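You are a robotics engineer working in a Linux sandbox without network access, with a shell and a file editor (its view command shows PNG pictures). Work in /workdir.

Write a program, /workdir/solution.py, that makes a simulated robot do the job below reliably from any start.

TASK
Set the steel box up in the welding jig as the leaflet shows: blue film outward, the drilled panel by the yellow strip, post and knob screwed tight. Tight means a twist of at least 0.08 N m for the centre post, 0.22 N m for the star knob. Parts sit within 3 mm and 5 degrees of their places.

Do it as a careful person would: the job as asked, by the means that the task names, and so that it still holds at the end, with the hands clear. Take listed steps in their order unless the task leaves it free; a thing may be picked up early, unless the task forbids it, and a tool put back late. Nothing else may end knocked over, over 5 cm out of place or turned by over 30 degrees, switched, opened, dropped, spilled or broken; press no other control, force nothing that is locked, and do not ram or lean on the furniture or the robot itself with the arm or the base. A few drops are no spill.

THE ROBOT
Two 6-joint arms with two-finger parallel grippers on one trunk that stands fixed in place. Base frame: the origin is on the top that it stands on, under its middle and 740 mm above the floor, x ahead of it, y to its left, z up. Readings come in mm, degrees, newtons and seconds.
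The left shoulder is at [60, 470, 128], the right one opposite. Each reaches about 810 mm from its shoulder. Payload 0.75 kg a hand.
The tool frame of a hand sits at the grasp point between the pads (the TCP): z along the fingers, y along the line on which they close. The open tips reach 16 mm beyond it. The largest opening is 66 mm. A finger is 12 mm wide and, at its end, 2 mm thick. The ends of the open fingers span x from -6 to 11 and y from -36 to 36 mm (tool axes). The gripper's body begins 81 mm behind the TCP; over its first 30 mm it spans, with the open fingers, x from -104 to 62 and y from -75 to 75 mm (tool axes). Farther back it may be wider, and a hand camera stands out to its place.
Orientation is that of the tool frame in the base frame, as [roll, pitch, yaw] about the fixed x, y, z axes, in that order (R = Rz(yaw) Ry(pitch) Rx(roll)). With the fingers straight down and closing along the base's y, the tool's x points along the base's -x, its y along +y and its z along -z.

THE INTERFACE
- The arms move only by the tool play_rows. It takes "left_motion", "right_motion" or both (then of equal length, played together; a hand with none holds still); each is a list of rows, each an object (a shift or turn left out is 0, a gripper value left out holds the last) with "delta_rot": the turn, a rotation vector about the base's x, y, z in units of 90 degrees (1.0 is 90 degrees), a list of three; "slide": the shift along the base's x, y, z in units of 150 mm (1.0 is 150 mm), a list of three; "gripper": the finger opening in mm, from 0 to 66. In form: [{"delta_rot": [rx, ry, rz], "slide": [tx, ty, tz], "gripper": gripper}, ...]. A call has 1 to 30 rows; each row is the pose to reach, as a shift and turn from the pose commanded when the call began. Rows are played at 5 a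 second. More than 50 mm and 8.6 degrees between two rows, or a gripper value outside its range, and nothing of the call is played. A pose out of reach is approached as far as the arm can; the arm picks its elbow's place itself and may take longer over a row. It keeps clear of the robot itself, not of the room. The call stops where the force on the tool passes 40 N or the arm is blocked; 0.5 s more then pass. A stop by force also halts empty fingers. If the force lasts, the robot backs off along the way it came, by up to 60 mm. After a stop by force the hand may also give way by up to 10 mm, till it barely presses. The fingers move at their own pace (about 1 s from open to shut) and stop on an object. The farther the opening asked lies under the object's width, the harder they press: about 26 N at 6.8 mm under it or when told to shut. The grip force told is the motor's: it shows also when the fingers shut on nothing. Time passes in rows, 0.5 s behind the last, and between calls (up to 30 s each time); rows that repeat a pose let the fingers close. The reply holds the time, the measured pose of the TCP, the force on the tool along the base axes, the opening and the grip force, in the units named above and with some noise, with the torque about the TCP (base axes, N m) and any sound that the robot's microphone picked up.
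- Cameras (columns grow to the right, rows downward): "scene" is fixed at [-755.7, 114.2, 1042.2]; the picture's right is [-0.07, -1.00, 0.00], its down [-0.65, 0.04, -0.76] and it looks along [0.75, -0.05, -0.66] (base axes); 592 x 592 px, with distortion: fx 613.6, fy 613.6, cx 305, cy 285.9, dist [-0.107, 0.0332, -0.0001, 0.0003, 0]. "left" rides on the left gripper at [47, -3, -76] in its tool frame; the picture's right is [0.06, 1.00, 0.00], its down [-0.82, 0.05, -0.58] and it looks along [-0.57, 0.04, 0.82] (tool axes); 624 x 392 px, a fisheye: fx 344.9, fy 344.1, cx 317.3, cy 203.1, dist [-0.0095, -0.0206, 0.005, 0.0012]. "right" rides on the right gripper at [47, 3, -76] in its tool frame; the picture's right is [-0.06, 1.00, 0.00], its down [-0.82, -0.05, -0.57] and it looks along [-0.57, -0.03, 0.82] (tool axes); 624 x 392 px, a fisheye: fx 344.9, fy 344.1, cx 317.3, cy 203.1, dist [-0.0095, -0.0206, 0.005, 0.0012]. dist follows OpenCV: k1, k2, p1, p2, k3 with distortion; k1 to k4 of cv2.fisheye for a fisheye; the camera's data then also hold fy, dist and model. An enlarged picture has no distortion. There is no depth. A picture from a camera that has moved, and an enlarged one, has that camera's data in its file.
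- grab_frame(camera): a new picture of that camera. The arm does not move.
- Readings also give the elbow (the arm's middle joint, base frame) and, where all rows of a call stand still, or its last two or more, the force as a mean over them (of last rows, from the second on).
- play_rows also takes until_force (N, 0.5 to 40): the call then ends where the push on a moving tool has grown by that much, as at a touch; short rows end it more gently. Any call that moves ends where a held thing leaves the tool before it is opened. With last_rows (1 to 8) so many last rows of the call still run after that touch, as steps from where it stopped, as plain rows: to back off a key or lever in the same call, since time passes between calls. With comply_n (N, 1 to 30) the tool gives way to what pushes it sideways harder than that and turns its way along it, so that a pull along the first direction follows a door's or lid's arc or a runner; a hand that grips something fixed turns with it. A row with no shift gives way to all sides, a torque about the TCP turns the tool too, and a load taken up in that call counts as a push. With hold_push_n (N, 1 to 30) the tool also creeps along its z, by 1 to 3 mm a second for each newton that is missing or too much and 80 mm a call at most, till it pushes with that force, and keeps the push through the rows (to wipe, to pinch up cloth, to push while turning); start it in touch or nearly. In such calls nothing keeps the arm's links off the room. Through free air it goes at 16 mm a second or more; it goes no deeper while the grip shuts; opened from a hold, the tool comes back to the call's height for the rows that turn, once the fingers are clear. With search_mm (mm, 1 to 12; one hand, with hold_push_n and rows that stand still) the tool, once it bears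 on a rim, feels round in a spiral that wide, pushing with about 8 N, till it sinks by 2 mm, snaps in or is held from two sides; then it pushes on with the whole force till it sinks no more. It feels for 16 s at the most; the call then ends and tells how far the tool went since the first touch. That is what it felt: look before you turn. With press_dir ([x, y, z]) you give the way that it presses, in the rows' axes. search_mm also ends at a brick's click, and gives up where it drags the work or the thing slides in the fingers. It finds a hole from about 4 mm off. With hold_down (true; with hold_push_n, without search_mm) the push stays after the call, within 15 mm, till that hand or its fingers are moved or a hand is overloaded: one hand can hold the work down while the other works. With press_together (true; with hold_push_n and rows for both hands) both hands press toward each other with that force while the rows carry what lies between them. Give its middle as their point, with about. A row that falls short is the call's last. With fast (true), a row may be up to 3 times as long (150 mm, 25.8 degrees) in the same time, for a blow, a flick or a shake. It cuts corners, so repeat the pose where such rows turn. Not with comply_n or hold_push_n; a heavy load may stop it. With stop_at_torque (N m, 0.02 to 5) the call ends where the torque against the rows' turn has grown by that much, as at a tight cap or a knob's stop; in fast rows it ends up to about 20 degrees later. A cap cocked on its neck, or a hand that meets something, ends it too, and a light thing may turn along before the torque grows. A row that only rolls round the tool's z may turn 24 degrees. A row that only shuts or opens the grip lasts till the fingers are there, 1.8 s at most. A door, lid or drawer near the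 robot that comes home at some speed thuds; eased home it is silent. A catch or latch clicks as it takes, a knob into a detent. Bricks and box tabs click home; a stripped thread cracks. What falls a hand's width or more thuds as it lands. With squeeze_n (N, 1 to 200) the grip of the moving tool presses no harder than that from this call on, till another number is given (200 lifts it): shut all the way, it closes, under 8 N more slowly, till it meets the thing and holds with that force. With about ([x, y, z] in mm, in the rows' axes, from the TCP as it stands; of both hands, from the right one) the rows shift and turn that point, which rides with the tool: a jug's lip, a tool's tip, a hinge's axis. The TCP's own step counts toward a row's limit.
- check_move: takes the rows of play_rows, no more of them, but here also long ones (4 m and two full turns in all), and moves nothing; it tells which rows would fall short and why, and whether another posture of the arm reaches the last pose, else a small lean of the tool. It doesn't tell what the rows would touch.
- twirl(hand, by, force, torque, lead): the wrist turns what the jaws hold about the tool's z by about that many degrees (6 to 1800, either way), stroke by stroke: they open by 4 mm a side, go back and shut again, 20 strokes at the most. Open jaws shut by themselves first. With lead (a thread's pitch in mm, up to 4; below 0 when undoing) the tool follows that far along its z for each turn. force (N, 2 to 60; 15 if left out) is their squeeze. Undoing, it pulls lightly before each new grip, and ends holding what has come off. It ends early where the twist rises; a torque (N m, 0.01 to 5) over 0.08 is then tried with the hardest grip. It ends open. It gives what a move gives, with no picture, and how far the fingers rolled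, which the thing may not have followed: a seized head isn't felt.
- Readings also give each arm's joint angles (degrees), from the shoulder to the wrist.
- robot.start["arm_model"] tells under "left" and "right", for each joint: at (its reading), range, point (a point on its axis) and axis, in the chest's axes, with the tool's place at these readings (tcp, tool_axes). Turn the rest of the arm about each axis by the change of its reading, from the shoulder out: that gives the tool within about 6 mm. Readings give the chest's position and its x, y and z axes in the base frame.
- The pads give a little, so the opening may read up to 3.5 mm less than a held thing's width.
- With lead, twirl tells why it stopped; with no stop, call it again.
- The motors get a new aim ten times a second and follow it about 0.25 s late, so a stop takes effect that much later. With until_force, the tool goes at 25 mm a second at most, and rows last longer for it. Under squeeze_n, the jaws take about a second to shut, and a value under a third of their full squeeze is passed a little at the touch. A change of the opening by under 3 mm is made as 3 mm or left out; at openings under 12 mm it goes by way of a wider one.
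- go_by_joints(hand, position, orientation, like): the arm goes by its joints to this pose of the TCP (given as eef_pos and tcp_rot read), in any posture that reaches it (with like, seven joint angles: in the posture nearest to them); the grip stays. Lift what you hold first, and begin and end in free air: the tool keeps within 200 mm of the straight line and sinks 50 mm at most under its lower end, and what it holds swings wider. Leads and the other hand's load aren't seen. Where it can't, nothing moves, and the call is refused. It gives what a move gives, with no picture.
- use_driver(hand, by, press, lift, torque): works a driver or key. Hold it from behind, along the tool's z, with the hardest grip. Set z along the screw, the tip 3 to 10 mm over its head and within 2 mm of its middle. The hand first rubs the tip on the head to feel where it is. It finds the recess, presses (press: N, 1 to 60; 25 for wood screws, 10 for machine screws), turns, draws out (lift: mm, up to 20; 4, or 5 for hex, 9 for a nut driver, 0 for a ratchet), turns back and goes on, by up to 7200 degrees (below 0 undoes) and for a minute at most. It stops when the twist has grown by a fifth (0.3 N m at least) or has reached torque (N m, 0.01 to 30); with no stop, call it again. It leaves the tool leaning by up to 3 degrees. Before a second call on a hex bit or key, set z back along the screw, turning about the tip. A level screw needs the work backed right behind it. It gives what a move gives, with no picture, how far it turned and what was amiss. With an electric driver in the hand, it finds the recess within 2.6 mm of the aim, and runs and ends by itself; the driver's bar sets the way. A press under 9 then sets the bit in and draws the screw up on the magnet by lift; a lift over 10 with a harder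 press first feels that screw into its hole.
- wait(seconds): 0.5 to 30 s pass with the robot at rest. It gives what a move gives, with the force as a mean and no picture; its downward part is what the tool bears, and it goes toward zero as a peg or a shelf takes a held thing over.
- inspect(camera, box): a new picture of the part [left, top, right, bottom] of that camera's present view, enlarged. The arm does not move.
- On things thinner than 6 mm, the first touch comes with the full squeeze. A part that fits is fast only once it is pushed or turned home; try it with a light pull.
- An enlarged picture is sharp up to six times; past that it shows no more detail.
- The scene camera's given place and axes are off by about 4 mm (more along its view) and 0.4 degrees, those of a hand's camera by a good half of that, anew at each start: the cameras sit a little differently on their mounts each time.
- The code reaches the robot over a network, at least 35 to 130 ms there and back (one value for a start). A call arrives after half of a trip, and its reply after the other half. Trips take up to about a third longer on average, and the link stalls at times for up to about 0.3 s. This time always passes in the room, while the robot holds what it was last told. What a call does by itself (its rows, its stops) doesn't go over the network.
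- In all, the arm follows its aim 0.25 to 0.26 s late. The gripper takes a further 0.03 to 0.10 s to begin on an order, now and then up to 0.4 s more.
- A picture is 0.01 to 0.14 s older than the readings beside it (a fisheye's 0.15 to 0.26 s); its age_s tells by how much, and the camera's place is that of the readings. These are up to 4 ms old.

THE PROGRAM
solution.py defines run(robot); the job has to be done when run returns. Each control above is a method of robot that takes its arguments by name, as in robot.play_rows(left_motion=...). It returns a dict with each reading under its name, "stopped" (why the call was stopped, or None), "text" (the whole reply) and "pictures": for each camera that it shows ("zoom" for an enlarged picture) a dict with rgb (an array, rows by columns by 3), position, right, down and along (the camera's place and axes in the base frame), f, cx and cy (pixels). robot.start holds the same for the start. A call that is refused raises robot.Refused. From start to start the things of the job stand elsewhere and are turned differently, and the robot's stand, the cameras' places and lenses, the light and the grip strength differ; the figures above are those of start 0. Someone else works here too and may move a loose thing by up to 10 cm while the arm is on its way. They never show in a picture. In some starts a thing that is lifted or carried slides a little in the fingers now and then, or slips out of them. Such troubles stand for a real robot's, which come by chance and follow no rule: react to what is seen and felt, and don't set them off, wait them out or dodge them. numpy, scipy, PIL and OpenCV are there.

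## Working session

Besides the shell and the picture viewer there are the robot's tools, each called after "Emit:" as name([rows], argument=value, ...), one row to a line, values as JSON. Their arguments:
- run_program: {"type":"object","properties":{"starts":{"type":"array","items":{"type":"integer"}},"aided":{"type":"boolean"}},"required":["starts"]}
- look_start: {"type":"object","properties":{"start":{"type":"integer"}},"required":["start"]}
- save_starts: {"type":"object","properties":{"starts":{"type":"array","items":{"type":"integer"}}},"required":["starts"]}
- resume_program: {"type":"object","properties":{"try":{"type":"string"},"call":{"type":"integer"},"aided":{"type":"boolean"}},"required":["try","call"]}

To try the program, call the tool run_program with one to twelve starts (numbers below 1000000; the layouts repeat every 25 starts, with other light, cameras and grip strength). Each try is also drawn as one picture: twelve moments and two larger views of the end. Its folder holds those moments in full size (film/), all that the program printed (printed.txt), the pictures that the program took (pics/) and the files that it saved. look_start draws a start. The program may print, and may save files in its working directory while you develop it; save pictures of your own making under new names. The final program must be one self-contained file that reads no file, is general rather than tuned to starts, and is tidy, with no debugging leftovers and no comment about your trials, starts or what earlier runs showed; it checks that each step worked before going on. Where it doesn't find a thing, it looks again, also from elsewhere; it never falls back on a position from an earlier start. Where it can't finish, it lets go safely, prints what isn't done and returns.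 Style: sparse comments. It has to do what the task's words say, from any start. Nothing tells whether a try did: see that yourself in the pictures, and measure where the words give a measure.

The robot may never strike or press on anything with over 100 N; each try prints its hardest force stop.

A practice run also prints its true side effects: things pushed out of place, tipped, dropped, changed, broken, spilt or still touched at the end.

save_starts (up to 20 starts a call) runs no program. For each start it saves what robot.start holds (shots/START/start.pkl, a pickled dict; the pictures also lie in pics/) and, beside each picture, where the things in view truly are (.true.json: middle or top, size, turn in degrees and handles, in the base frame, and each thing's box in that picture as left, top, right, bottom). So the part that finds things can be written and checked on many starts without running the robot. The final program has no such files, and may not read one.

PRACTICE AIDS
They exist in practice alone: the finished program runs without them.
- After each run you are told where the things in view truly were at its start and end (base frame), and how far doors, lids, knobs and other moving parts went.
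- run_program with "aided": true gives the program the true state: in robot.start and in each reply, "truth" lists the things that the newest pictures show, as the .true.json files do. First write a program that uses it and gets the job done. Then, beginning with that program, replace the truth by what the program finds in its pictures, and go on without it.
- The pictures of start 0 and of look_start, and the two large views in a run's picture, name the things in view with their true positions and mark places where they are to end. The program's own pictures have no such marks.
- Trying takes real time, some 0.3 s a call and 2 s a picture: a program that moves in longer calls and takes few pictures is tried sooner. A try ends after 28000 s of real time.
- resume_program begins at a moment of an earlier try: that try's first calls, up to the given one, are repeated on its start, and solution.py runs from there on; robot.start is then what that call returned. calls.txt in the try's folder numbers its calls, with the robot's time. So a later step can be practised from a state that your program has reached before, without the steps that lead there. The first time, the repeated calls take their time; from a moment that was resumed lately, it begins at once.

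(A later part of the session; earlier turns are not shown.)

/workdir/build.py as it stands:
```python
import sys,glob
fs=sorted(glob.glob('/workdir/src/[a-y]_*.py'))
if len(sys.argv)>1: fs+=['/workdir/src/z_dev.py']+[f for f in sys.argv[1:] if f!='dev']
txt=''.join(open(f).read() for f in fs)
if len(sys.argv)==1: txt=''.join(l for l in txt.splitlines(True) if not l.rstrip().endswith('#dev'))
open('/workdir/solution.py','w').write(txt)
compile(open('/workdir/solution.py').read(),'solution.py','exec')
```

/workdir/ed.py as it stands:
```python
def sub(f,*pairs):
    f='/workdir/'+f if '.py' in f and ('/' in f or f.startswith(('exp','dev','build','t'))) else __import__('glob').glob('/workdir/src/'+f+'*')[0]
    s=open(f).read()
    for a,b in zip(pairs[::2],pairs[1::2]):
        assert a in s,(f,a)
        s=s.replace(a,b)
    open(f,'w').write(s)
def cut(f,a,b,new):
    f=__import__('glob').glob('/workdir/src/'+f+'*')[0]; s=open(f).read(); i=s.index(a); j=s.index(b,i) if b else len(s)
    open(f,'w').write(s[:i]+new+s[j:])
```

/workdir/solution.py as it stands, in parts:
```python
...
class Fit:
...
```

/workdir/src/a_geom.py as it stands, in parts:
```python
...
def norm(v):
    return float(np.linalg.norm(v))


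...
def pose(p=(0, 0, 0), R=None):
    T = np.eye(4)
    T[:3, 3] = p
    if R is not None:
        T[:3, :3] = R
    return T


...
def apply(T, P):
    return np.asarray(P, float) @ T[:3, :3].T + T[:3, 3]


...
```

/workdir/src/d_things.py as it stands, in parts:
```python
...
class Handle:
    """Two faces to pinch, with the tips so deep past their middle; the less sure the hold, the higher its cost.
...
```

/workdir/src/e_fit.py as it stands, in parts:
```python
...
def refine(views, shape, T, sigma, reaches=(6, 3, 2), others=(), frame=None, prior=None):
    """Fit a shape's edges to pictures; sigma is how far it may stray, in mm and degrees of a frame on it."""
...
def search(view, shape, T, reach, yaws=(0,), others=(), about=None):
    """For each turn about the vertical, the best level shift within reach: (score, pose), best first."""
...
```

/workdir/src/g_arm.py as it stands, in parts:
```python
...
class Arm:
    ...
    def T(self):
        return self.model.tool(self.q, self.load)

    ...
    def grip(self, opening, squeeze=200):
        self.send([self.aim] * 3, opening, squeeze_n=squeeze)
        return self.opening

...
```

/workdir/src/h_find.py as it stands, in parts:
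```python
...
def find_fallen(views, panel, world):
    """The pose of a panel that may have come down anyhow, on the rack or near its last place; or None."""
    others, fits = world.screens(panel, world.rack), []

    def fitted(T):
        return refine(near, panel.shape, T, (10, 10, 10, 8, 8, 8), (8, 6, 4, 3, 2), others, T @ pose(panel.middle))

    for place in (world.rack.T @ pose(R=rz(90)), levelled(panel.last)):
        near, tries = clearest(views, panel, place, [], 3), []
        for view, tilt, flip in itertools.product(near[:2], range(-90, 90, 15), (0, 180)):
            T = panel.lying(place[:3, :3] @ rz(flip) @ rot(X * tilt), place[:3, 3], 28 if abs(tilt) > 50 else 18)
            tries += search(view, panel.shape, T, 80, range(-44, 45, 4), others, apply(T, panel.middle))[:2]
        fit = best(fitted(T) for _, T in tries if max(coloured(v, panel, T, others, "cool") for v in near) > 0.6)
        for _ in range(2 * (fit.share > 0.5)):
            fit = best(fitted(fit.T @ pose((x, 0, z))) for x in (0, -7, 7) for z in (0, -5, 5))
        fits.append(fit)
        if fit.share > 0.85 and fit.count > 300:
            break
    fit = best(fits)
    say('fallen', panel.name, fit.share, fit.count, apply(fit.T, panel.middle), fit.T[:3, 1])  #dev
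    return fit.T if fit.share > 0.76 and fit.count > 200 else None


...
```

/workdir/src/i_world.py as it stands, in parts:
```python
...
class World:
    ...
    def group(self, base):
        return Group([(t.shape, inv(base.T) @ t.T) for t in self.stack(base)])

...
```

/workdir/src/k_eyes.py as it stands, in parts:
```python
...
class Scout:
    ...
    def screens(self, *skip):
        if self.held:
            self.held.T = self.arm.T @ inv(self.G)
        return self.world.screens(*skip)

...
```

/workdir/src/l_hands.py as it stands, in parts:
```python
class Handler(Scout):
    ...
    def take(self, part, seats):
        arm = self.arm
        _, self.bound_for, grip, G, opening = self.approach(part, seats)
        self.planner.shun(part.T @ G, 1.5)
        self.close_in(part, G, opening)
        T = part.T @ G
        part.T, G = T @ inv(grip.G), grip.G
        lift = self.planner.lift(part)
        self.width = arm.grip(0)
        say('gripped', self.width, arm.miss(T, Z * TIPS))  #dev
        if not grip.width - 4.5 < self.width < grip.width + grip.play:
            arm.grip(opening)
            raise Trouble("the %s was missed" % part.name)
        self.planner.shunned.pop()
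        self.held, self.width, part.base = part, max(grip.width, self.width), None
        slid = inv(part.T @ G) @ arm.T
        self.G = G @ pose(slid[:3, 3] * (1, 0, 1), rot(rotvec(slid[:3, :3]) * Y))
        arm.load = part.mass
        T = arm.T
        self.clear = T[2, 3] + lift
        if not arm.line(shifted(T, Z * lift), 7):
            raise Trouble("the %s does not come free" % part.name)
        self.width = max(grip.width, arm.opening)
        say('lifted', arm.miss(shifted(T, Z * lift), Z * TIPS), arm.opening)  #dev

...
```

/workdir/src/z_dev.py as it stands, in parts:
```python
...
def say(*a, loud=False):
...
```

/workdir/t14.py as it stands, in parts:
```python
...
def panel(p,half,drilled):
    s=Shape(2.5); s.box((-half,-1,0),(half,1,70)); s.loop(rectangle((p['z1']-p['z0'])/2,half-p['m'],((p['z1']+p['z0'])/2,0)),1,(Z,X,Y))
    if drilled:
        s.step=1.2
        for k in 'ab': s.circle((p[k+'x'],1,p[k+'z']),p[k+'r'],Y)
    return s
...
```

```bash
cd /workdir; cat src/m_job.py; cat src/d_things.py
```

```text
def spun(height, step=15):
    return [pose(Z * height, rz(a)) for a in range(0, 360, step)]


def block_pose(side):
    """Side 0 faces away from the yellow strip, side 2 lies along it."""
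    R = rz(90 * side)
    return pose(R @ vec(0, PINS[1 - side % 2] - 9.55, PLATE), R)


def panel_pose(side):
    return block_pose(side) @ pose((0, -11.5, 5))


Thread = collections.namedtuple("Thread", "level turns torque hold width")


class Job(Handler):
    """The steps of the leaflet, done by the left arm."""

    def __init__(self, robot):
        super().__init__(robot, "left")
        self.helper = Handler(robot, "right", self.world)
        self.tight = []
        CELL[0] = self  #dev

    def sits(self, part, T, place):
        """Whether a pose is near enough to a place; a picture tells the height of a slender part poorly."""
        panel = part in self.world.panels
        weights = vec(1, 1, 0.5 if panel or part.period < 180 else 1)
        off = vec(norm(apply(T - place, part.middle) * weights), angle(T[:3, 2], Z))
        return (off < ((2.1, 2.2) if panel else (2.8, 4))).all()

    def locate(self, part, place):
        """A part's pose in the jig, near a place, or None. Where it seems amiss, a second picture decides."""
        w, found, earlier = self.world, None, []
        for turn in (None, 60, -60):
            for view in [self.arm.look()] if turn is None else self.view_from_above(apply(w.jig.T, place[:3, 3]), turn):
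                part.T, part.base, before = w.jig.T @ place, None, w.jig.T
                self.anchor(view)
                for first in earlier:
                    first.T = w.jig.T @ inv(before) @ first.T
                views = earlier + [view] + (self.from_afar(part) if part.radius > 60 else [])
                fit = fit_near(views, part, w.jig.T @ place, self.screens(part))
                if fit.share > part.shows and fit.count > 25:
                    part.T, found = fit.T, inv(w.jig.T) @ fit.T
                    if earlier or self.sits(part, found, place):
                        return found
                    earlier = [view]
        if found is None:
            w.lose(part)
        else:
            part.T = w.jig.T @ found
        return found

    def seated(self, part, seat):
        """The pose of a seat in which a part is seen to have come to rest, or None."""
        jig = self.world.jig
        if part.T is None and part.last is None:
            return None
        near = inv(jig.T) @ (part.last if part.T is None else part.T)
        place = min(seat.poses, key=lambda P: sum(gap(P, near)))
        if norm((place - near)[:2, 3]) > 12:
            return None
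        T = self.locate(part, place)
        if T is None or not self.sits(part, T, place):
            say('TROUBLE not in place', part.name, loud=True)  #dev
            return None
        part.T, part.base = jig.T @ levelled(T, place[2, 3]), jig
        return place

    def convey(self, part, seat):
        """Bring a part to its seat or, if it cannot get there as it lies, to a place where it can be taken anew."""
        stopovers = functools.partial(self.planner.stopovers, part, seat)

        def seats():
            return itertools.chain([] if part.fallen else [seat], stopovers(part.rest + (not part.relaid)))

        if not self.held:
            self.misses = 0
            self.take(part, seats)
        first = [] if part.fallen or self.misses >= 3 else [seat, self.bound_for]
        target, k = self.destination(itertools.chain(first, stopovers()))
        self.insert(target, k)
        self.release()
        part.relaid = target is not seat
        if target.base is self.world.rack:
            self.world.lose(part)

    def fetch(self, part, seat):
        """Have the right arm bring a part into the left one's reach."""
        w, helper, own = self.world, self.helper, self.world.jig.T
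        stopovers = functools.partial(self.planner.stopovers, part, seat, bringer=helper.arm)
        self.park()
        CELL[0] = helper  #dev
        try:
            if not helper.arm.model.ready:
                helper.calibrate()
            w.rebase(helper.arm.model.jig())
            helper.take(part, stopovers)
            helper.insert(*helper.destination(itertools.chain([helper.bound_for], stopovers())))
            helper.release()
        except Trouble as mishap:
            say('TROUBLE helper', mishap, loud=True)  #dev
            helper.recover()
        helper.withdraw()
        helper.park()
        CELL[0] = self  #dev
        w.rebase(own)
        if part.T is not None:
            w.lose(part)

    def mount(self, parts, seat):
        """Get like parts into the poses of a seat."""
        waiting = list(parts)
        self.planner.shunned = []
        TAG[0] = parts[0].name  #dev
        for _ in range(9 + 3 * len(parts)):
            part = waiting[0]
            try:
                self.convey(part, seat)
            except Trouble as mishap:
                say('TROUBLE', mishap, loud=True)  #dev
                self.misses += 1
                if not self.held:
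                    waiting.append(waiting.pop(0))
                self.recover()
                if self.held:
                    continue
                if isinstance(mishap, OutOfReach) and norm(part.last[:3, 3] - self.helper.arm.shoulder) < 560:
                    self.fetch(part, seat)
            place = self.seated(part, seat)
            if place is not None:
                say('MOUNTED', part.name)  #dev
                waiting.remove(part)
                if not waiting:
                    return
                seat.poses = [P for P in seat.poses if P is not place]
            elif part.T is None and part.last is not None:
                self.take_stock(self.views_round(part.last[:3, 3]))
        raise Trouble("the %s cannot be brought to its place" % waiting[0].name)

    def wrench(self, most):
        """Turn on in small steps till the wrist bears the most torque, or for as far as the fingers may slip."""
        arm, twists, end = self.arm, [0.0, 0.0], self.arm.rolled + 41
        while arm.rolled < end and len(twists) < 14 and np.mean(twists[-2:]) < most:
            arm.roll(arm.rolled + (3 if max(twists) > 0.29 else 6))
            twists.append(arm.mean_twist(2))
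            say('wrench', arm.q[5], twists[-1], arm.opening, truth(self, self.TT))  #dev
        return float(max(np.mean(twists[-2:]), np.mean(twists[-5:])))

    def screw(self, part, thread):
        """Turn a part down its thread; the twist that the wrist bore at the end."""
        arm, jig = self.arm, self.world.jig
        axis = vec(*-arm.model.x[24:26], 0)
        TAG[0] = 'screw'; self.TT = part  #dev

        def over(rise, roll):
            T = pose(apply(jig.T, Z * (thread.level + thread.hold + rise)), downward(0))
            return T @ pose(R=rz(roll - arm.joints(T)[5])) @ pose(-axis)

        # The fingers meet the knob between its lobes.
        roll = -168 + (heading(over(0, -168)[:3, 1]) - heading(part.T[:3, 1])) % 60
        if not self.go(over(50, roll), thread.width + 24, [over(0, roll)]):
            raise Trouble("there is no way to the %s" % part.name)
        arm.settle(over(25, roll), axis, (0.8, 0.8, 1.5, 1, 1, 2))
        left, twist = 360 * thread.turns, 0.0
        for _ in range(2 * round(thread.turns) + 3):
            arm.settle(over(0, roll), axis, (0.45, 0.45, 1, 0.6, 0.6, 3))
            if arm.grip(0) < thread.width / 2:
                raise Trouble("the %s is not on its thread" % part.name)
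            free = left < 5 or arm.roll(min(125, roll + left), stop_at_torque=0.06 + thread.torque / 2)
            say('rolled', free, arm.q[5], arm.twist, arm.opening, arm.miss(over(0, arm.q[5]), axis), truth(self, part))  #dev
            if not free or roll + left <= 125:
                twist = self.wrench(thread.torque + 0.14)
            left -= arm.q[5] - roll
            arm.grip(thread.width + 14)
            say('opened', left, twist, truth(self, part))  #dev
            if twist > thread.torque + 0.14 or left < 0 and twist > 1.5 * thread.torque:
                break
            roll = -168 + (arm.q[5] + 168) % 60
            arm.roll(roll)
        arm.line(over(50, arm.q[5]), 9)
        arm.fix_aim()
        return twist

    def fasten(self, part, seat, thread):
        """Set a part on its thread and screw it tight."""
        jig, twist = self.world.jig, 0.0
        self.mount([part], seat)
        for _ in range(3):
            try:
                twist = self.screw(part, thread)
            except Trouble as mishap:
                say('TROUBLE', mishap, loud=True)  #dev
                self.recover()
            T = self.locate(part, pose(Z * thread.level))
            if T is None:
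                self.mount([part], seat)
                continue
            part.T, part.base = jig.T @ levelled(T, thread.level), jig
            if T[2, 3] < thread.level + 2.5 and twist > thread.torque + 0.02:
                say('TIGHT', part.name, twist, loud=True)  #dev
                self.tight.append(part)
                return
        raise Trouble("the %s cannot be screwed tight" % part.name)

    def assemble(self):
        w = self.world
        jig = w.jig
        TAG[0] = 'calib'  #dev
        self.helper.stand_aside()
        self.get_bearings()
        say('lost', [p.name for p in w.parts if p.T is None])  #dev
        self.fasten(w.post, Seat(jig, spun(PLATE + 4), (7,)), Thread(PLATE, turns=3, torque=0.08, hold=60, width=16))
        self.mount([w.ring], Seat(jig, spun(PLATE), (117, 72)))
        blocks = sorted(w.blocks, key=lambda b: 999 if b.T is None else heading(b.centre - self.arm.shoulder))
        self.mount(blocks, Seat(jig, [block_pose(side) for side in range(4)], (16,)))
        self.mount([w.drilled], Seat(jig, [panel_pose(2)], (23,)))
        self.mount([w.plain], Seat(jig, [panel_pose(0)], (23,)))
        self.mount(w.short, Seat(jig, [panel_pose(1), panel_pose(3)], (23,), hover=92, bulge=3.5))
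        self.mount([w.cover], Seat(jig, spun(PLATE + 67, 180), (42, 8)))
        self.mount([w.washer], Seat(jig, spun(PLATE + 97), (20,)))
        self.fasten(w.knob, Seat(jig, spun(PLATE + 114), (4,), steepest=3),
                    Thread(PLATE + 107, turns=6.25, torque=0.22, hold=29, width=40))

    def undone(self):
        w = self.world
        return (["set the %s in place" % part.name for part in w.parts if part.base is not w.jig]
                + ["tighten the %s" % part.name for part in (w.post, w.knob) if part not in self.tight])


def run(robot):
    job = Job(robot)
    try:
        job.assemble()
        say('DONE', loud=True)  #dev
    except Exception as trouble:
        if not isinstance(trouble, Trouble): traceback.print_exc(file=sys.stdout)  #dev
        print("Stopped because %s. Not done: %s." % (trouble, ", ".join(job.undone())))
    job.withdraw()
    dump()  #dev


ANY_WAY = range(0, 360, 15)
FAINT = 0.42
UPRIGHT, ON_SIDE, ON_END, OVERTURNED = np.eye(3), rot(X * 90), rot(Y * 90), rot(X * 180)


class Thing:
    """Rests are the ways it can lie, the handiest first, each with the turn after which it looks the same."""

    def __init__(self, name, shape, colour=None, rests=((UPRIGHT, 180),), T=None):
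        self.name, self.shape, self.colour, self.rests, self.T = name, shape, colour, rests, T
        self.base, self.last, self.not_at = None, None, []
        self.reversible = self.relaid = self.fallen = False
        self.skin = shape.skin(6.0)
        self.middle = (self.skin.min(0) + self.skin.max(0)) / 2
        self.radius = float(np.linalg.norm(self.skin - self.middle, axis=1).max())

    @property
    def centre(self):
        return apply(self.T, self.middle)

    def askew(self, T):
        """By how much its axis leans more than in the nearest rest."""
        return min((angle(T[:3, 2], Z) - angle(R[:, 2], Z) for R, _ in self.rests), key=abs)

    def lowest(self, T):
        return float(apply(T, self.skin)[:, 2].min())

    def lying(self, R, place, level=0.0):
        """The pose with these axes in which the thing touches a level, with its middle over a place."""
        return pose((*(place[:2] - (R @ self.middle)[:2]), level - (self.skin @ R[2]).min()), R)


Grip = collections.namedtuple("Grip", "G coming width play cost")


class Handle:
    """Two faces to pinch, with the tips so deep past their middle; the less sure the hold, the higher its cost.
    Fingers that come askew, or at a slant to the faces, turn the part as they shut."""

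    def __init__(self, middle, across, width, depth, cost=0.0, flips=(1,), skew=0 * Z, slant=0):
        self.middle, self.across, self.depth, self.flips = vec(*middle), across, depth, flips
        self.width, self.cost, self.skew, self.slant = width, cost, skew, slant

    def grips(self, step):
        """Holds from all directions square to the closing line; G is the tool's pose in the part's frame."""
        turns = Rotation.from_rotvec(np.outer(np.arange(0, 360, step), self.across), degrees=True).as_matrix()
        ahead = X if self.across[2] else Z
        for flip in self.flips:
            for R in turns @ np.stack([np.cross(flip * self.across, ahead), flip * self.across, ahead], 1):
                G, skew = pose(self.middle - R @ (PAD, 0, TIPS - self.depth), R), self.skew + R @ X * self.slant
                yield Grip(G, turned(G, rot(skew), self.middle), self.width, 2.5 + norm(skew) / 2, self.cost)


class Part(Thing):
    """A thing to be mounted; in its place it shows at least so large a share of its outline."""

    def __init__(self, name, shape, colour, mass, handles, rests, period=360, shows=0.6):
        super().__init__(name, shape, colour, rests)
        self.mass, self.handles, self.period, self.shows = mass, handles, period, shows

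    def spins(self, step=15):
        """The turns about its axis that leave it the same."""
        return np.array([pose(R=rz(a)) for a in range(0, 360, max(step, self.period))])

    @property
    def rest(self):
        """The number of the rest that is most like its pose."""
        return int(np.argmin([min(angle((self.T @ S)[2, :3], R[2]) for S in self.spins()) for R, _ in self.rests]))

    def grips(self, manner):
        return [grip for handle in self.handles if handle.cost < manner.worst for grip in handle.grips(manner.step)]


class Panel(Part):
    def __init__(self, name, half, drilled=False):
        handles = [Handle((x, 0, 63), Y, 2, 8, abs(x) / 20, (1, -1)) for x in (0, -20, 20)]
        rim = [(x, 64, 4) for x in range(0, half - 10, 20)] + [(half - 10, 60, 6)]
        rim += [(half - 5, z, 3.5) for z in (65, 55, 45, 35)]
        handles += [Handle((side * x, 0, z), Y, 2, depth, 3.5 + x / 60 - depth / 4 + abs(slant) / 18, (1, -1), slant=slant)
                    for x, z, depth in rim for side in (-1, 1)[not x:] for slant in (0, -18, 18, -35, 35)]
        super().__init__(name, make_panel(half, drilled), "blue", half * 0.0022, handles, [(ON_SIDE, 180)])

    def spins(self, step=15):
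        return np.array([np.eye(4), pose(2 * self.middle, rot(Y * 180))])


def new_post():
    handles = [Handle((0, 0, 56), Y, 16, 9), Handle((0, 0, 50), Y, 16, 3.5, 1)]
    return Part("centre post", make_post(), "grey", 0.13, handles, [(UPRIGHT, 1), (ON_END, 360)], 1, FAINT)


def new_disc(name, colour, mass, outer, mouth, height):
    handles = [Handle((0, 0, height / 2 + 1 + rise), Y, 2 * outer, 4, 0.3 * rise) for rise in range(4)]
    handles += [Handle((0, 0, height - rise), Y, 2 * outer, 3, 3) for rise in (1, 2.5)]
    disc = Part(name, make_disc(outer, mouth, height), colour, mass, handles, [(UPRIGHT, 1)], 1, FAINT)
    disc.reversible = True
    return disc


def new_block():
    both = (1, -1)
    handles = [Handle((0, -11.5, 19.5), Y, 18, 6, 0, both), Handle((0, -11.5, 22), Y, 18, 6, 0.5, both),
               Handle((0, -6, 12), X, 56, 7, 1.5, both), Handle((0, -11.5, 17), X, 56, 7, 1.5, both),
               Handle((0, -8, 6), X, 56, 4, 1.9, both), Handle((0, 0, 5), Y, 41, 3, 1.9, both)]
    handles += [Handle((x, -11.5, 22), Y, 18, 6, 2 + abs(x) / 15 + abs(skew) / 8, both, Z * skew)
                for x in (0, -15, 15) for skew in range(-48, 49, 12) if abs(x) + abs(skew) < 60]
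    rests = [UPRIGHT, ON_SIDE, ON_END, ON_END.T, OVERTURNED, rot(X * -142)]
    # A block the wrong way round still matches along its slot.
    return Part("slotted block", make_block(), "red", 0.09, handles, [(R, 360) for R in rests], shows=0.78)


def new_cover():
    handles = [Handle((0, 0, 19.5 + rise), rz(a) @ Y, 24, 7, cost)
               for a in ANY_WAY for rise, cost in ((0, 0), (3, 0.5), (5, 2))]
    return Part("cover", make_cover(), "grey", 0.36, handles, [(UPRIGHT, 180)], 180)


def new_knob():
    handles = [Handle((0, 0, 17.5), X, 40, 6), Handle((0, 0, 17.5), Y, 33.5, 6, 1), Handle((0, 0, 15.5), X, 40, 3, 1)]
    handles += [Handle((0, 0, 17.5), X, 40, 5, 1 + abs(a) / 8, skew=Y * a) for a in (-12, 12, -24, 24, -36, 36)]
    handles += [Handle((0, 0, 3 - abs(a) / 9), X, 19, 2.5, 2.2 + abs(a) / 12, skew=Y * a) for a in range(-18, 19, 6)]
    handles += [Handle((0, 0, 12), Z, 23.7, 5, 3 + abs(a) / 8, (1, -1), Y * a) for a in (0, -15, 15, -30, 30)]
    rests = [(UPRIGHT, 60), (rot(X * 55.5), 360), (ON_SIDE, 360), (OVERTURNED, 60)]
    return Part("star knob", make_knob(), "black", 0.04, handles, rests, 60)
```

```bash
cd /workdir; python3 - <<'E'
import glob,re,collections
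c=collections.Counter()
for f in sorted(glob.glob('runs/0[3-6]*/say.txt')):
    last=None
    L=open(f).read().split('\n')
    for i,l in enumerate(L):
        m=re.search(r' plan ([a-z ]+)\(',l)
        if m: last=m.group(1)
        m=re.search(r'gripped ([\d.]+)',l)
        if m and last and 'panel' in last:
            c[round(float(m.group(1)),1)]+=1
            if float(m.group(1))<0.9: print(f,l,'|',L[i+1][:80],'|',L[i+2][:80])
print(sorted(c.items()))
E
sed -n '/def grip/,/^$/p' src/g_arm.py
```

```text
runs/064_start151/say.txt 782 v28 gripped 0.00 [0.0 0.7 -0.2 0.4 -0.9 -0.5] | 786 v28 lifted [-0.3 -0.1 -1.9 0.1 0.1 -0.1] 0.00 | 786 v28 go 1
[(0.0, 1), (1.0, 4), (1.1, 76), (1.2, 85), (1.3, 127), (1.4, 204), (1.5, 86), (1.6, 47), (1.7, 9), (4.0, 1), (4.6, 1), (4.9, 2), (6.1, 1), (6.3, 1), (6.5, 7), (6.6, 2), (7.2, 1), (7.6, 1), (7.9, 1), (8.0, 1), (9.1, 1), (9.4, 1)]
    def grip(self, opening, squeeze=200):
        self.send([self.aim] * 3, opening, squeeze_n=squeeze)
        return self.opening
```

```bash
cd /workdir; python3 - <<'E'
from ed import *
sub('l_hands', "if not grip.width - 4.5 < self.width", "if not max(grip.width - 4.5, 0.5) < self.width")
sub('h_find', """    others, fits = world.screens(panel, world.rack), []

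    def fitted(T):
        return refine(near, panel.shape, T, (10, 10, 10, 8, 8, 8), (8, 6, 4, 3, 2), others, T @ pose(panel.middle))
""", """    others, fits = world.screens(panel, world.rack), []

    def fitted(T):
        fit = refine(near, panel.shape, T, (10, 10, 10, 8, 8, 8), (8, 6, 4, 3, 2), others, T @ pose(panel.middle))
        taken = any(abs(fit.T[:3, 1] @ p.T[:3, 1]) > 0.99 and norm(apply(fit.T, panel.middle) - p.centre) < 13
                    for p in world.panels if p is not panel and p.T is not None)
        return fit._replace(share=0, score=0) if taken else fit
""")
sub('d_things', """        handles += [Handle((side * x, 0, z), Y, 2, depth, 3.5 + x / 60 - depth / 4 + abs(slant) / 18, (1, -1), slant=slant)
                    for x, z, depth in rim for side in (-1, 1)[not x:] for slant in (0, -18, 18, -35, 35)]
""", """        for (x, z, depth), slant in itertools.product(rim, (0, -18, 18, -35, 35)):
            cost = 3.5 + x / 60 - depth / 4 + abs(slant) / 18
            handles += [Handle((end, 0, z), Y, 2, depth, cost, (1, -1), slant=slant) for end in {-x, x}]
""")
E
grep -n "^Fit\|class Fit\|^def best" -A6 src/e_fit.py | head -40; cat src/j_plan.py
```

```text
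75:class Fit:
76-    def __init__(self, T, share=0.0, count=0, info=None):
77-        self.T, self.share, self.count = T, share, count
78-        self.info = np.zeros((6, 6)) if info is None else info
79-        self.score = count * (2 - 1 / share) if share else -1e6
80-
81-
--
129:def best_shift(view, shape, T, reach, others=(), blur=1.5):
130-    """The shift in the picture at which the shape's edges match best: (score, from, to)."""
131-    _, uv, normals = outline(view, shape, T, others)
132-    if len(uv) < 8:
133-        return -1.0, view.c, view.c
134-    thin = slice(None, None, 1 + len(uv) // 250)
135-    steps = np.arange(-reach, reach + 0.1, blur)
--
172:def best(fits):
173-    return max(fits, key=lambda f: f.score, default=Fit(np.eye(4)))


def lean(T):
    return angle(T[:3, 2], -Z)


def backed(T, distance):
    return T @ pose(-Z * distance)


def leans(poses, grips):
    """The tool's lean for each grip on a part in each of these poses."""
    return np.degrees(np.arccos(np.clip(-np.array([g.G[:3, 2] for g in grips]) @ np.array(poses)[:, 2, :3].T, -1, 1)))


Manner = collections.namedtuple("Manner", "steepest give step spin worst spots spares")
Plan = collections.namedtuple("Plan", "cost seat grip G opening")
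CAREFUL = Manner(steepest=61, give=0.0, step=7.5, spin=15, worst=2, spots=3, spares=((16, 0), (9, 0.7)))
BOLD = Manner(steepest=71, give=3.5, step=2.5, spin=5, worst=9, spots=7, spares=((16, 0), (9, 0.7), (34, 0.7)))
SCOOPING = BOLD._replace(step=5, spares=((26, 0), (16, 0.5), (9, 1.2)))


class Seat:
    """Where a part is to go: poses on a base, and the heights over them at which it has to enter something."""

    def __init__(self, base, poses, gates=(), hover=None, bulge=0.0, steepest=53, manner=CAREFUL):
        self.base, self.poses, self.gates, self.bulge, self.manner = base, poses, gates, bulge, manner
        self.hover = hover or max(gates, default=0) + 22
        self.steepest = steepest if base else manner.steepest
        self.trim = np.zeros(3)

    def goal(self, k):
        return self.poses[k] if self.base is None else self.base.T @ self.poses[k]

    def over(self, k, rise, aside=(0, 0)):
        return shifted(self.goal(k) @ pose((*aside, 0)), Z * rise + self.trim)


class Planner:
    """Weighs holds and places by the arm's reach and the room round the hand."""

    STANDOFF = 50.0

    def __init__(self, arm, world):
        self.arm, self.world = arm, world
        self.shunned = []

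    def shun(self, T, penalty=4.0):
        """Make a pose dearer; from a penalty of 4 on it is not tried again."""
        self.shunned.append((T, penalty))

    def hopeful(self, poses, steepest):
        """A quick test of many tool poses for their lean, the arm's length and the table."""
        wrists = poses[..., :3, 3] - HAND * poses[..., :3, 2] - self.arm.shoulder
        lowest = (poses[..., 2, :3] @ CORNERS.T).min(-1) + poses[..., 2, 3]
        return ((poses[..., 2, 2] < -math.cos(math.radians(steepest))) & (lowest > -2)
                & (np.linalg.norm(wrists, axis=-1) < UPPER + FORE + 20))

    def strain(self, poses, obstacles, opening, load, give):
        """How awkward it is to go through these poses; infinite where it cannot be done."""
        balls, reach, room, postures = hand_points(opening, give), 30.0, 25.0, []
        for T in poses:
            room = min(room, obstacles.around(T, balls, limit=25))
            if room < 6.2:
                return math.inf
            postures.append(self.arm.model.joints(T, load))
            reach = min(reach, self.arm.slack(postures[-1]))
            if reach < 0.3:
                return math.inf
        if np.ptp(postures, axis=0).max() > 40 or obstacles.around_arm(postures[0], self.arm.shoulder) < 10:
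            return math.inf
        penalty = sum(penalty for T, penalty in self.shunned if (gap(poses[0], T) < vec(12, 7)).all())
        if penalty >= 4:
            return math.inf
        bend = 0.5 * (40 / postures[0][2]) ** 2 + (max(0, postures[0][2] - 125) / 14) ** 2
        return bend + 5 / (1.5 + reach) + 3 / (room - 5) + (lean(poses[0]) / 40) ** 2 + penalty

    def standoff(self, T):
        return shifted(backed(T, self.STANDOFF), Z * lean(T) / 4)

    def lift(self, part):
        """How far a part has to go straight up to be free of the others."""
        post = self.world.post
        aside = norm((part.centre - self.world.jig.centre)[:2])
        if part.fallen or part in self.world.panels and aside < 110:
            return max(85.0, 90 - part.lowest(part.T))
        return max(25.0, apply(post.T, Z * 125)[2] - part.T[2, 3]) if post.base and aside < 8 else 25.0

    def shuts_freely(self, panel, T):
        """Whether the fingers would pinch a panel without catching what it lies on or leans against."""
        fingers = np.vstack([hand_points(opening)[:2 * len(FINGER)] for opening in (5, 13, 21)])
        return self.world.obstacles(panel).around(T, fingers) > NIMBLE + 0.5

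    def taking(self, part, T, width, obstacles, manner):
        """The cost of taking a part with the tool at T, and the opening to come with."""
        if (self.arm.slack(self.arm.model.joints(shifted(T, Z * 25), part.mass)) > 0
                and (not part.fallen or self.shuts_freely(part, T))):
            way = [T, backed(T, 12), backed(T, 25), self.standoff(T)]
            for spare, extra in manner.spares:
                opening = min(66.0, width + spare)
                cost = self.strain(way, obstacles, opening, 0.0, manner.give)
                if cost < math.inf:
                    return cost + extra, opening
        return math.inf, 66.0

    def placing(self, part, G, width, seat, obstacles):
        """The cost of the best of a seat's poses for a part held in this way, and that pose's number."""
        poses = np.array([seat.goal(k) @ G for k in range(len(seat.poses))])
        opening, options = min(66.0, width + 8), [(math.inf, 0)]
        for k in np.flatnonzero(self.hopeful(poses, seat.steepest + 2)):
            T = poses[k]
            if (lean(T) / 40) ** 2 + 0.6 < min(options)[0]:
                if seat.base is None:
                    # Where the fingers reach the table first, the part is let go that little above it.
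                    T = shifted(T, Z * np.clip(1.5 - apply(T, hand_points(opening)[:, :3])[:, 2].min(), 0, 4))
                way = [T, backed(T, 20), self.standoff(T), shifted(T, Z * 15), shifted(T, Z * seat.hover)]
                options.append((self.strain(way, obstacles, opening, part.mass, seat.manner.give), k))
        return min(options)

    def takes_well(self, part, T, grips, useful, most):
        """Whether a part that lay at T could be taken by a useful one of these grips, at a bearable cost."""
        here, part.T = part.T, T
        around = self.world.surroundings(part)
        part.T = here
        poses = T @ part.spins() @ np.array([g.G for g in grips])[:, None]
        return any(useful(i) and self.taking(part, poses[i, j], grips[i].width, around, CAREFUL)[0] < most
                   for i, j in sorted(np.argwhere(self.hopeful(poses, 56)), key=lambda ij: poses[tuple(ij)][2, 2]))

    def stopovers(self, part, goal=None, count=None, bringer=None):
        """Seats where a part can be taken anew for its goal, in the first so many of its rests; the safest first."""
        w = self.world
        if part in w.panels:
            poses = [slot @ pose(R=rz(a)) for slot in w.free_slots() for a in (0, 180)]
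            yield Seat(w.rack, poses, (18,), hover=95, steepest=66, manner=SCOOPING if part.fallen else CAREFUL)
            return
        spots = [spot for spot in w.bare_spots(part) if norm(spot - (bringer or self.arm).shoulder) < 660]
        obstacles, grips = w.obstacles(part), part.grips(CAREFUL)

        def serving(R):
            T = part.lying(R, Z)
            return [g for g in grips if lean(T @ g.G) < 56 and min(apply(T @ g.G, PALM)[:, 2]) > 9]

        @functools.cache
        def reaches_goal(i):
            return not goal or self.placing(part, upright[i].G, upright[i].width, goal, obstacles)[0] < 8

        upright = serving(UPRIGHT)
        for manner, (R, _) in itertools.product((CAREFUL, BOLD), part.rests[:count]):
            poses = [part.lying(rz(a) @ R, spot) for spot in spots[:manner.spots] for a in ANY_WAY]
            poses = [P for P in poses if obstacles.around(P, with_radius(part.skin, 0), table=False) > 12]
            if R is UPRIGHT:
                most = 4.5 if manner is CAREFUL else 8
                poses = [P for P in poses if self.takes_well(part, P, upright, reaches_goal, most)]
            elif manner is CAREFUL:
                onward = serving(ON_SIDE) if R[2, 2] < -0.2 else upright
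                poses = [P for P in poses if self.takes_well(part, P, onward, lambda i: True, 6)]
            spins = part.spins()[:1] if R is UPRIGHT else part.spins()[::3]
            yield Seat(None, [P @ S for P in poses for S in spins], manner=manner)

    def choose(self, part, seat):
        """The best plan to take a part for a seat, with G the tool's pose on the part as it lies; or None."""
        around, without = self.world.surroundings(part), self.world.obstacles(part)
        grips, spins = part.grips(seat.manner), part.spins(seat.manner.spin)
        if not seat.poses:
            return None
        holds = spins @ np.array([g.coming for g in grips])[:, None]
        first = np.where(self.hopeful(part.T @ holds, seat.manner.steepest), leans(part.T @ spins, grips), math.inf)
        last = leans([seat.goal(k) for k in range(len(seat.poses))], grips).min(1)
        ends = [g.cost for g in grips] + np.where(last > seat.steepest, math.inf, (last / 40) ** 2)
        bounds = ends + (first.min(1) / 40) ** 2 + 1.2
        plan = Plan(math.inf, seat, None, None, None)
        for i in np.argsort(bounds):
            if bounds[i] >= plan.cost:
                break
            grip = grips[i]
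            cost, opening, j = min((*self.taking(part, part.T @ holds[i, j], grip.width, around, seat.manner), j)
                                   for j in np.flatnonzero(first[i] < math.inf))
            if cost + ends[i] + 0.6 < plan.cost:
                cost += grip.cost + self.placing(part, grip.G, grip.width, seat, without)[0]
                plan = min(plan, Plan(cost, seat, grip, holds[i, j], opening), key=lambda p: p.cost)
        return plan if plan.grip else None
```

```bash
cd /workdir; python3 - <<'E'
from ed import *
sub('h_find', "return fit._replace(share=0, score=0) if taken else fit", "return Fit(fit.T) if taken else fit")
E
python3 build.py && python3 lint.py; awk 'length>120' solution.py; wc solution.py; python3 build.py dev; cp -r src backups/18; rm -r backups/18pre
```

```text
undefined names set()
unknown attributes {'wait', 'play_rows', 'Refused', '_replace', 'check_move', 'inspect', 'grab_frame', 'go_by_joints'}
unused set()
  2678  16615 125969 solution.py
```

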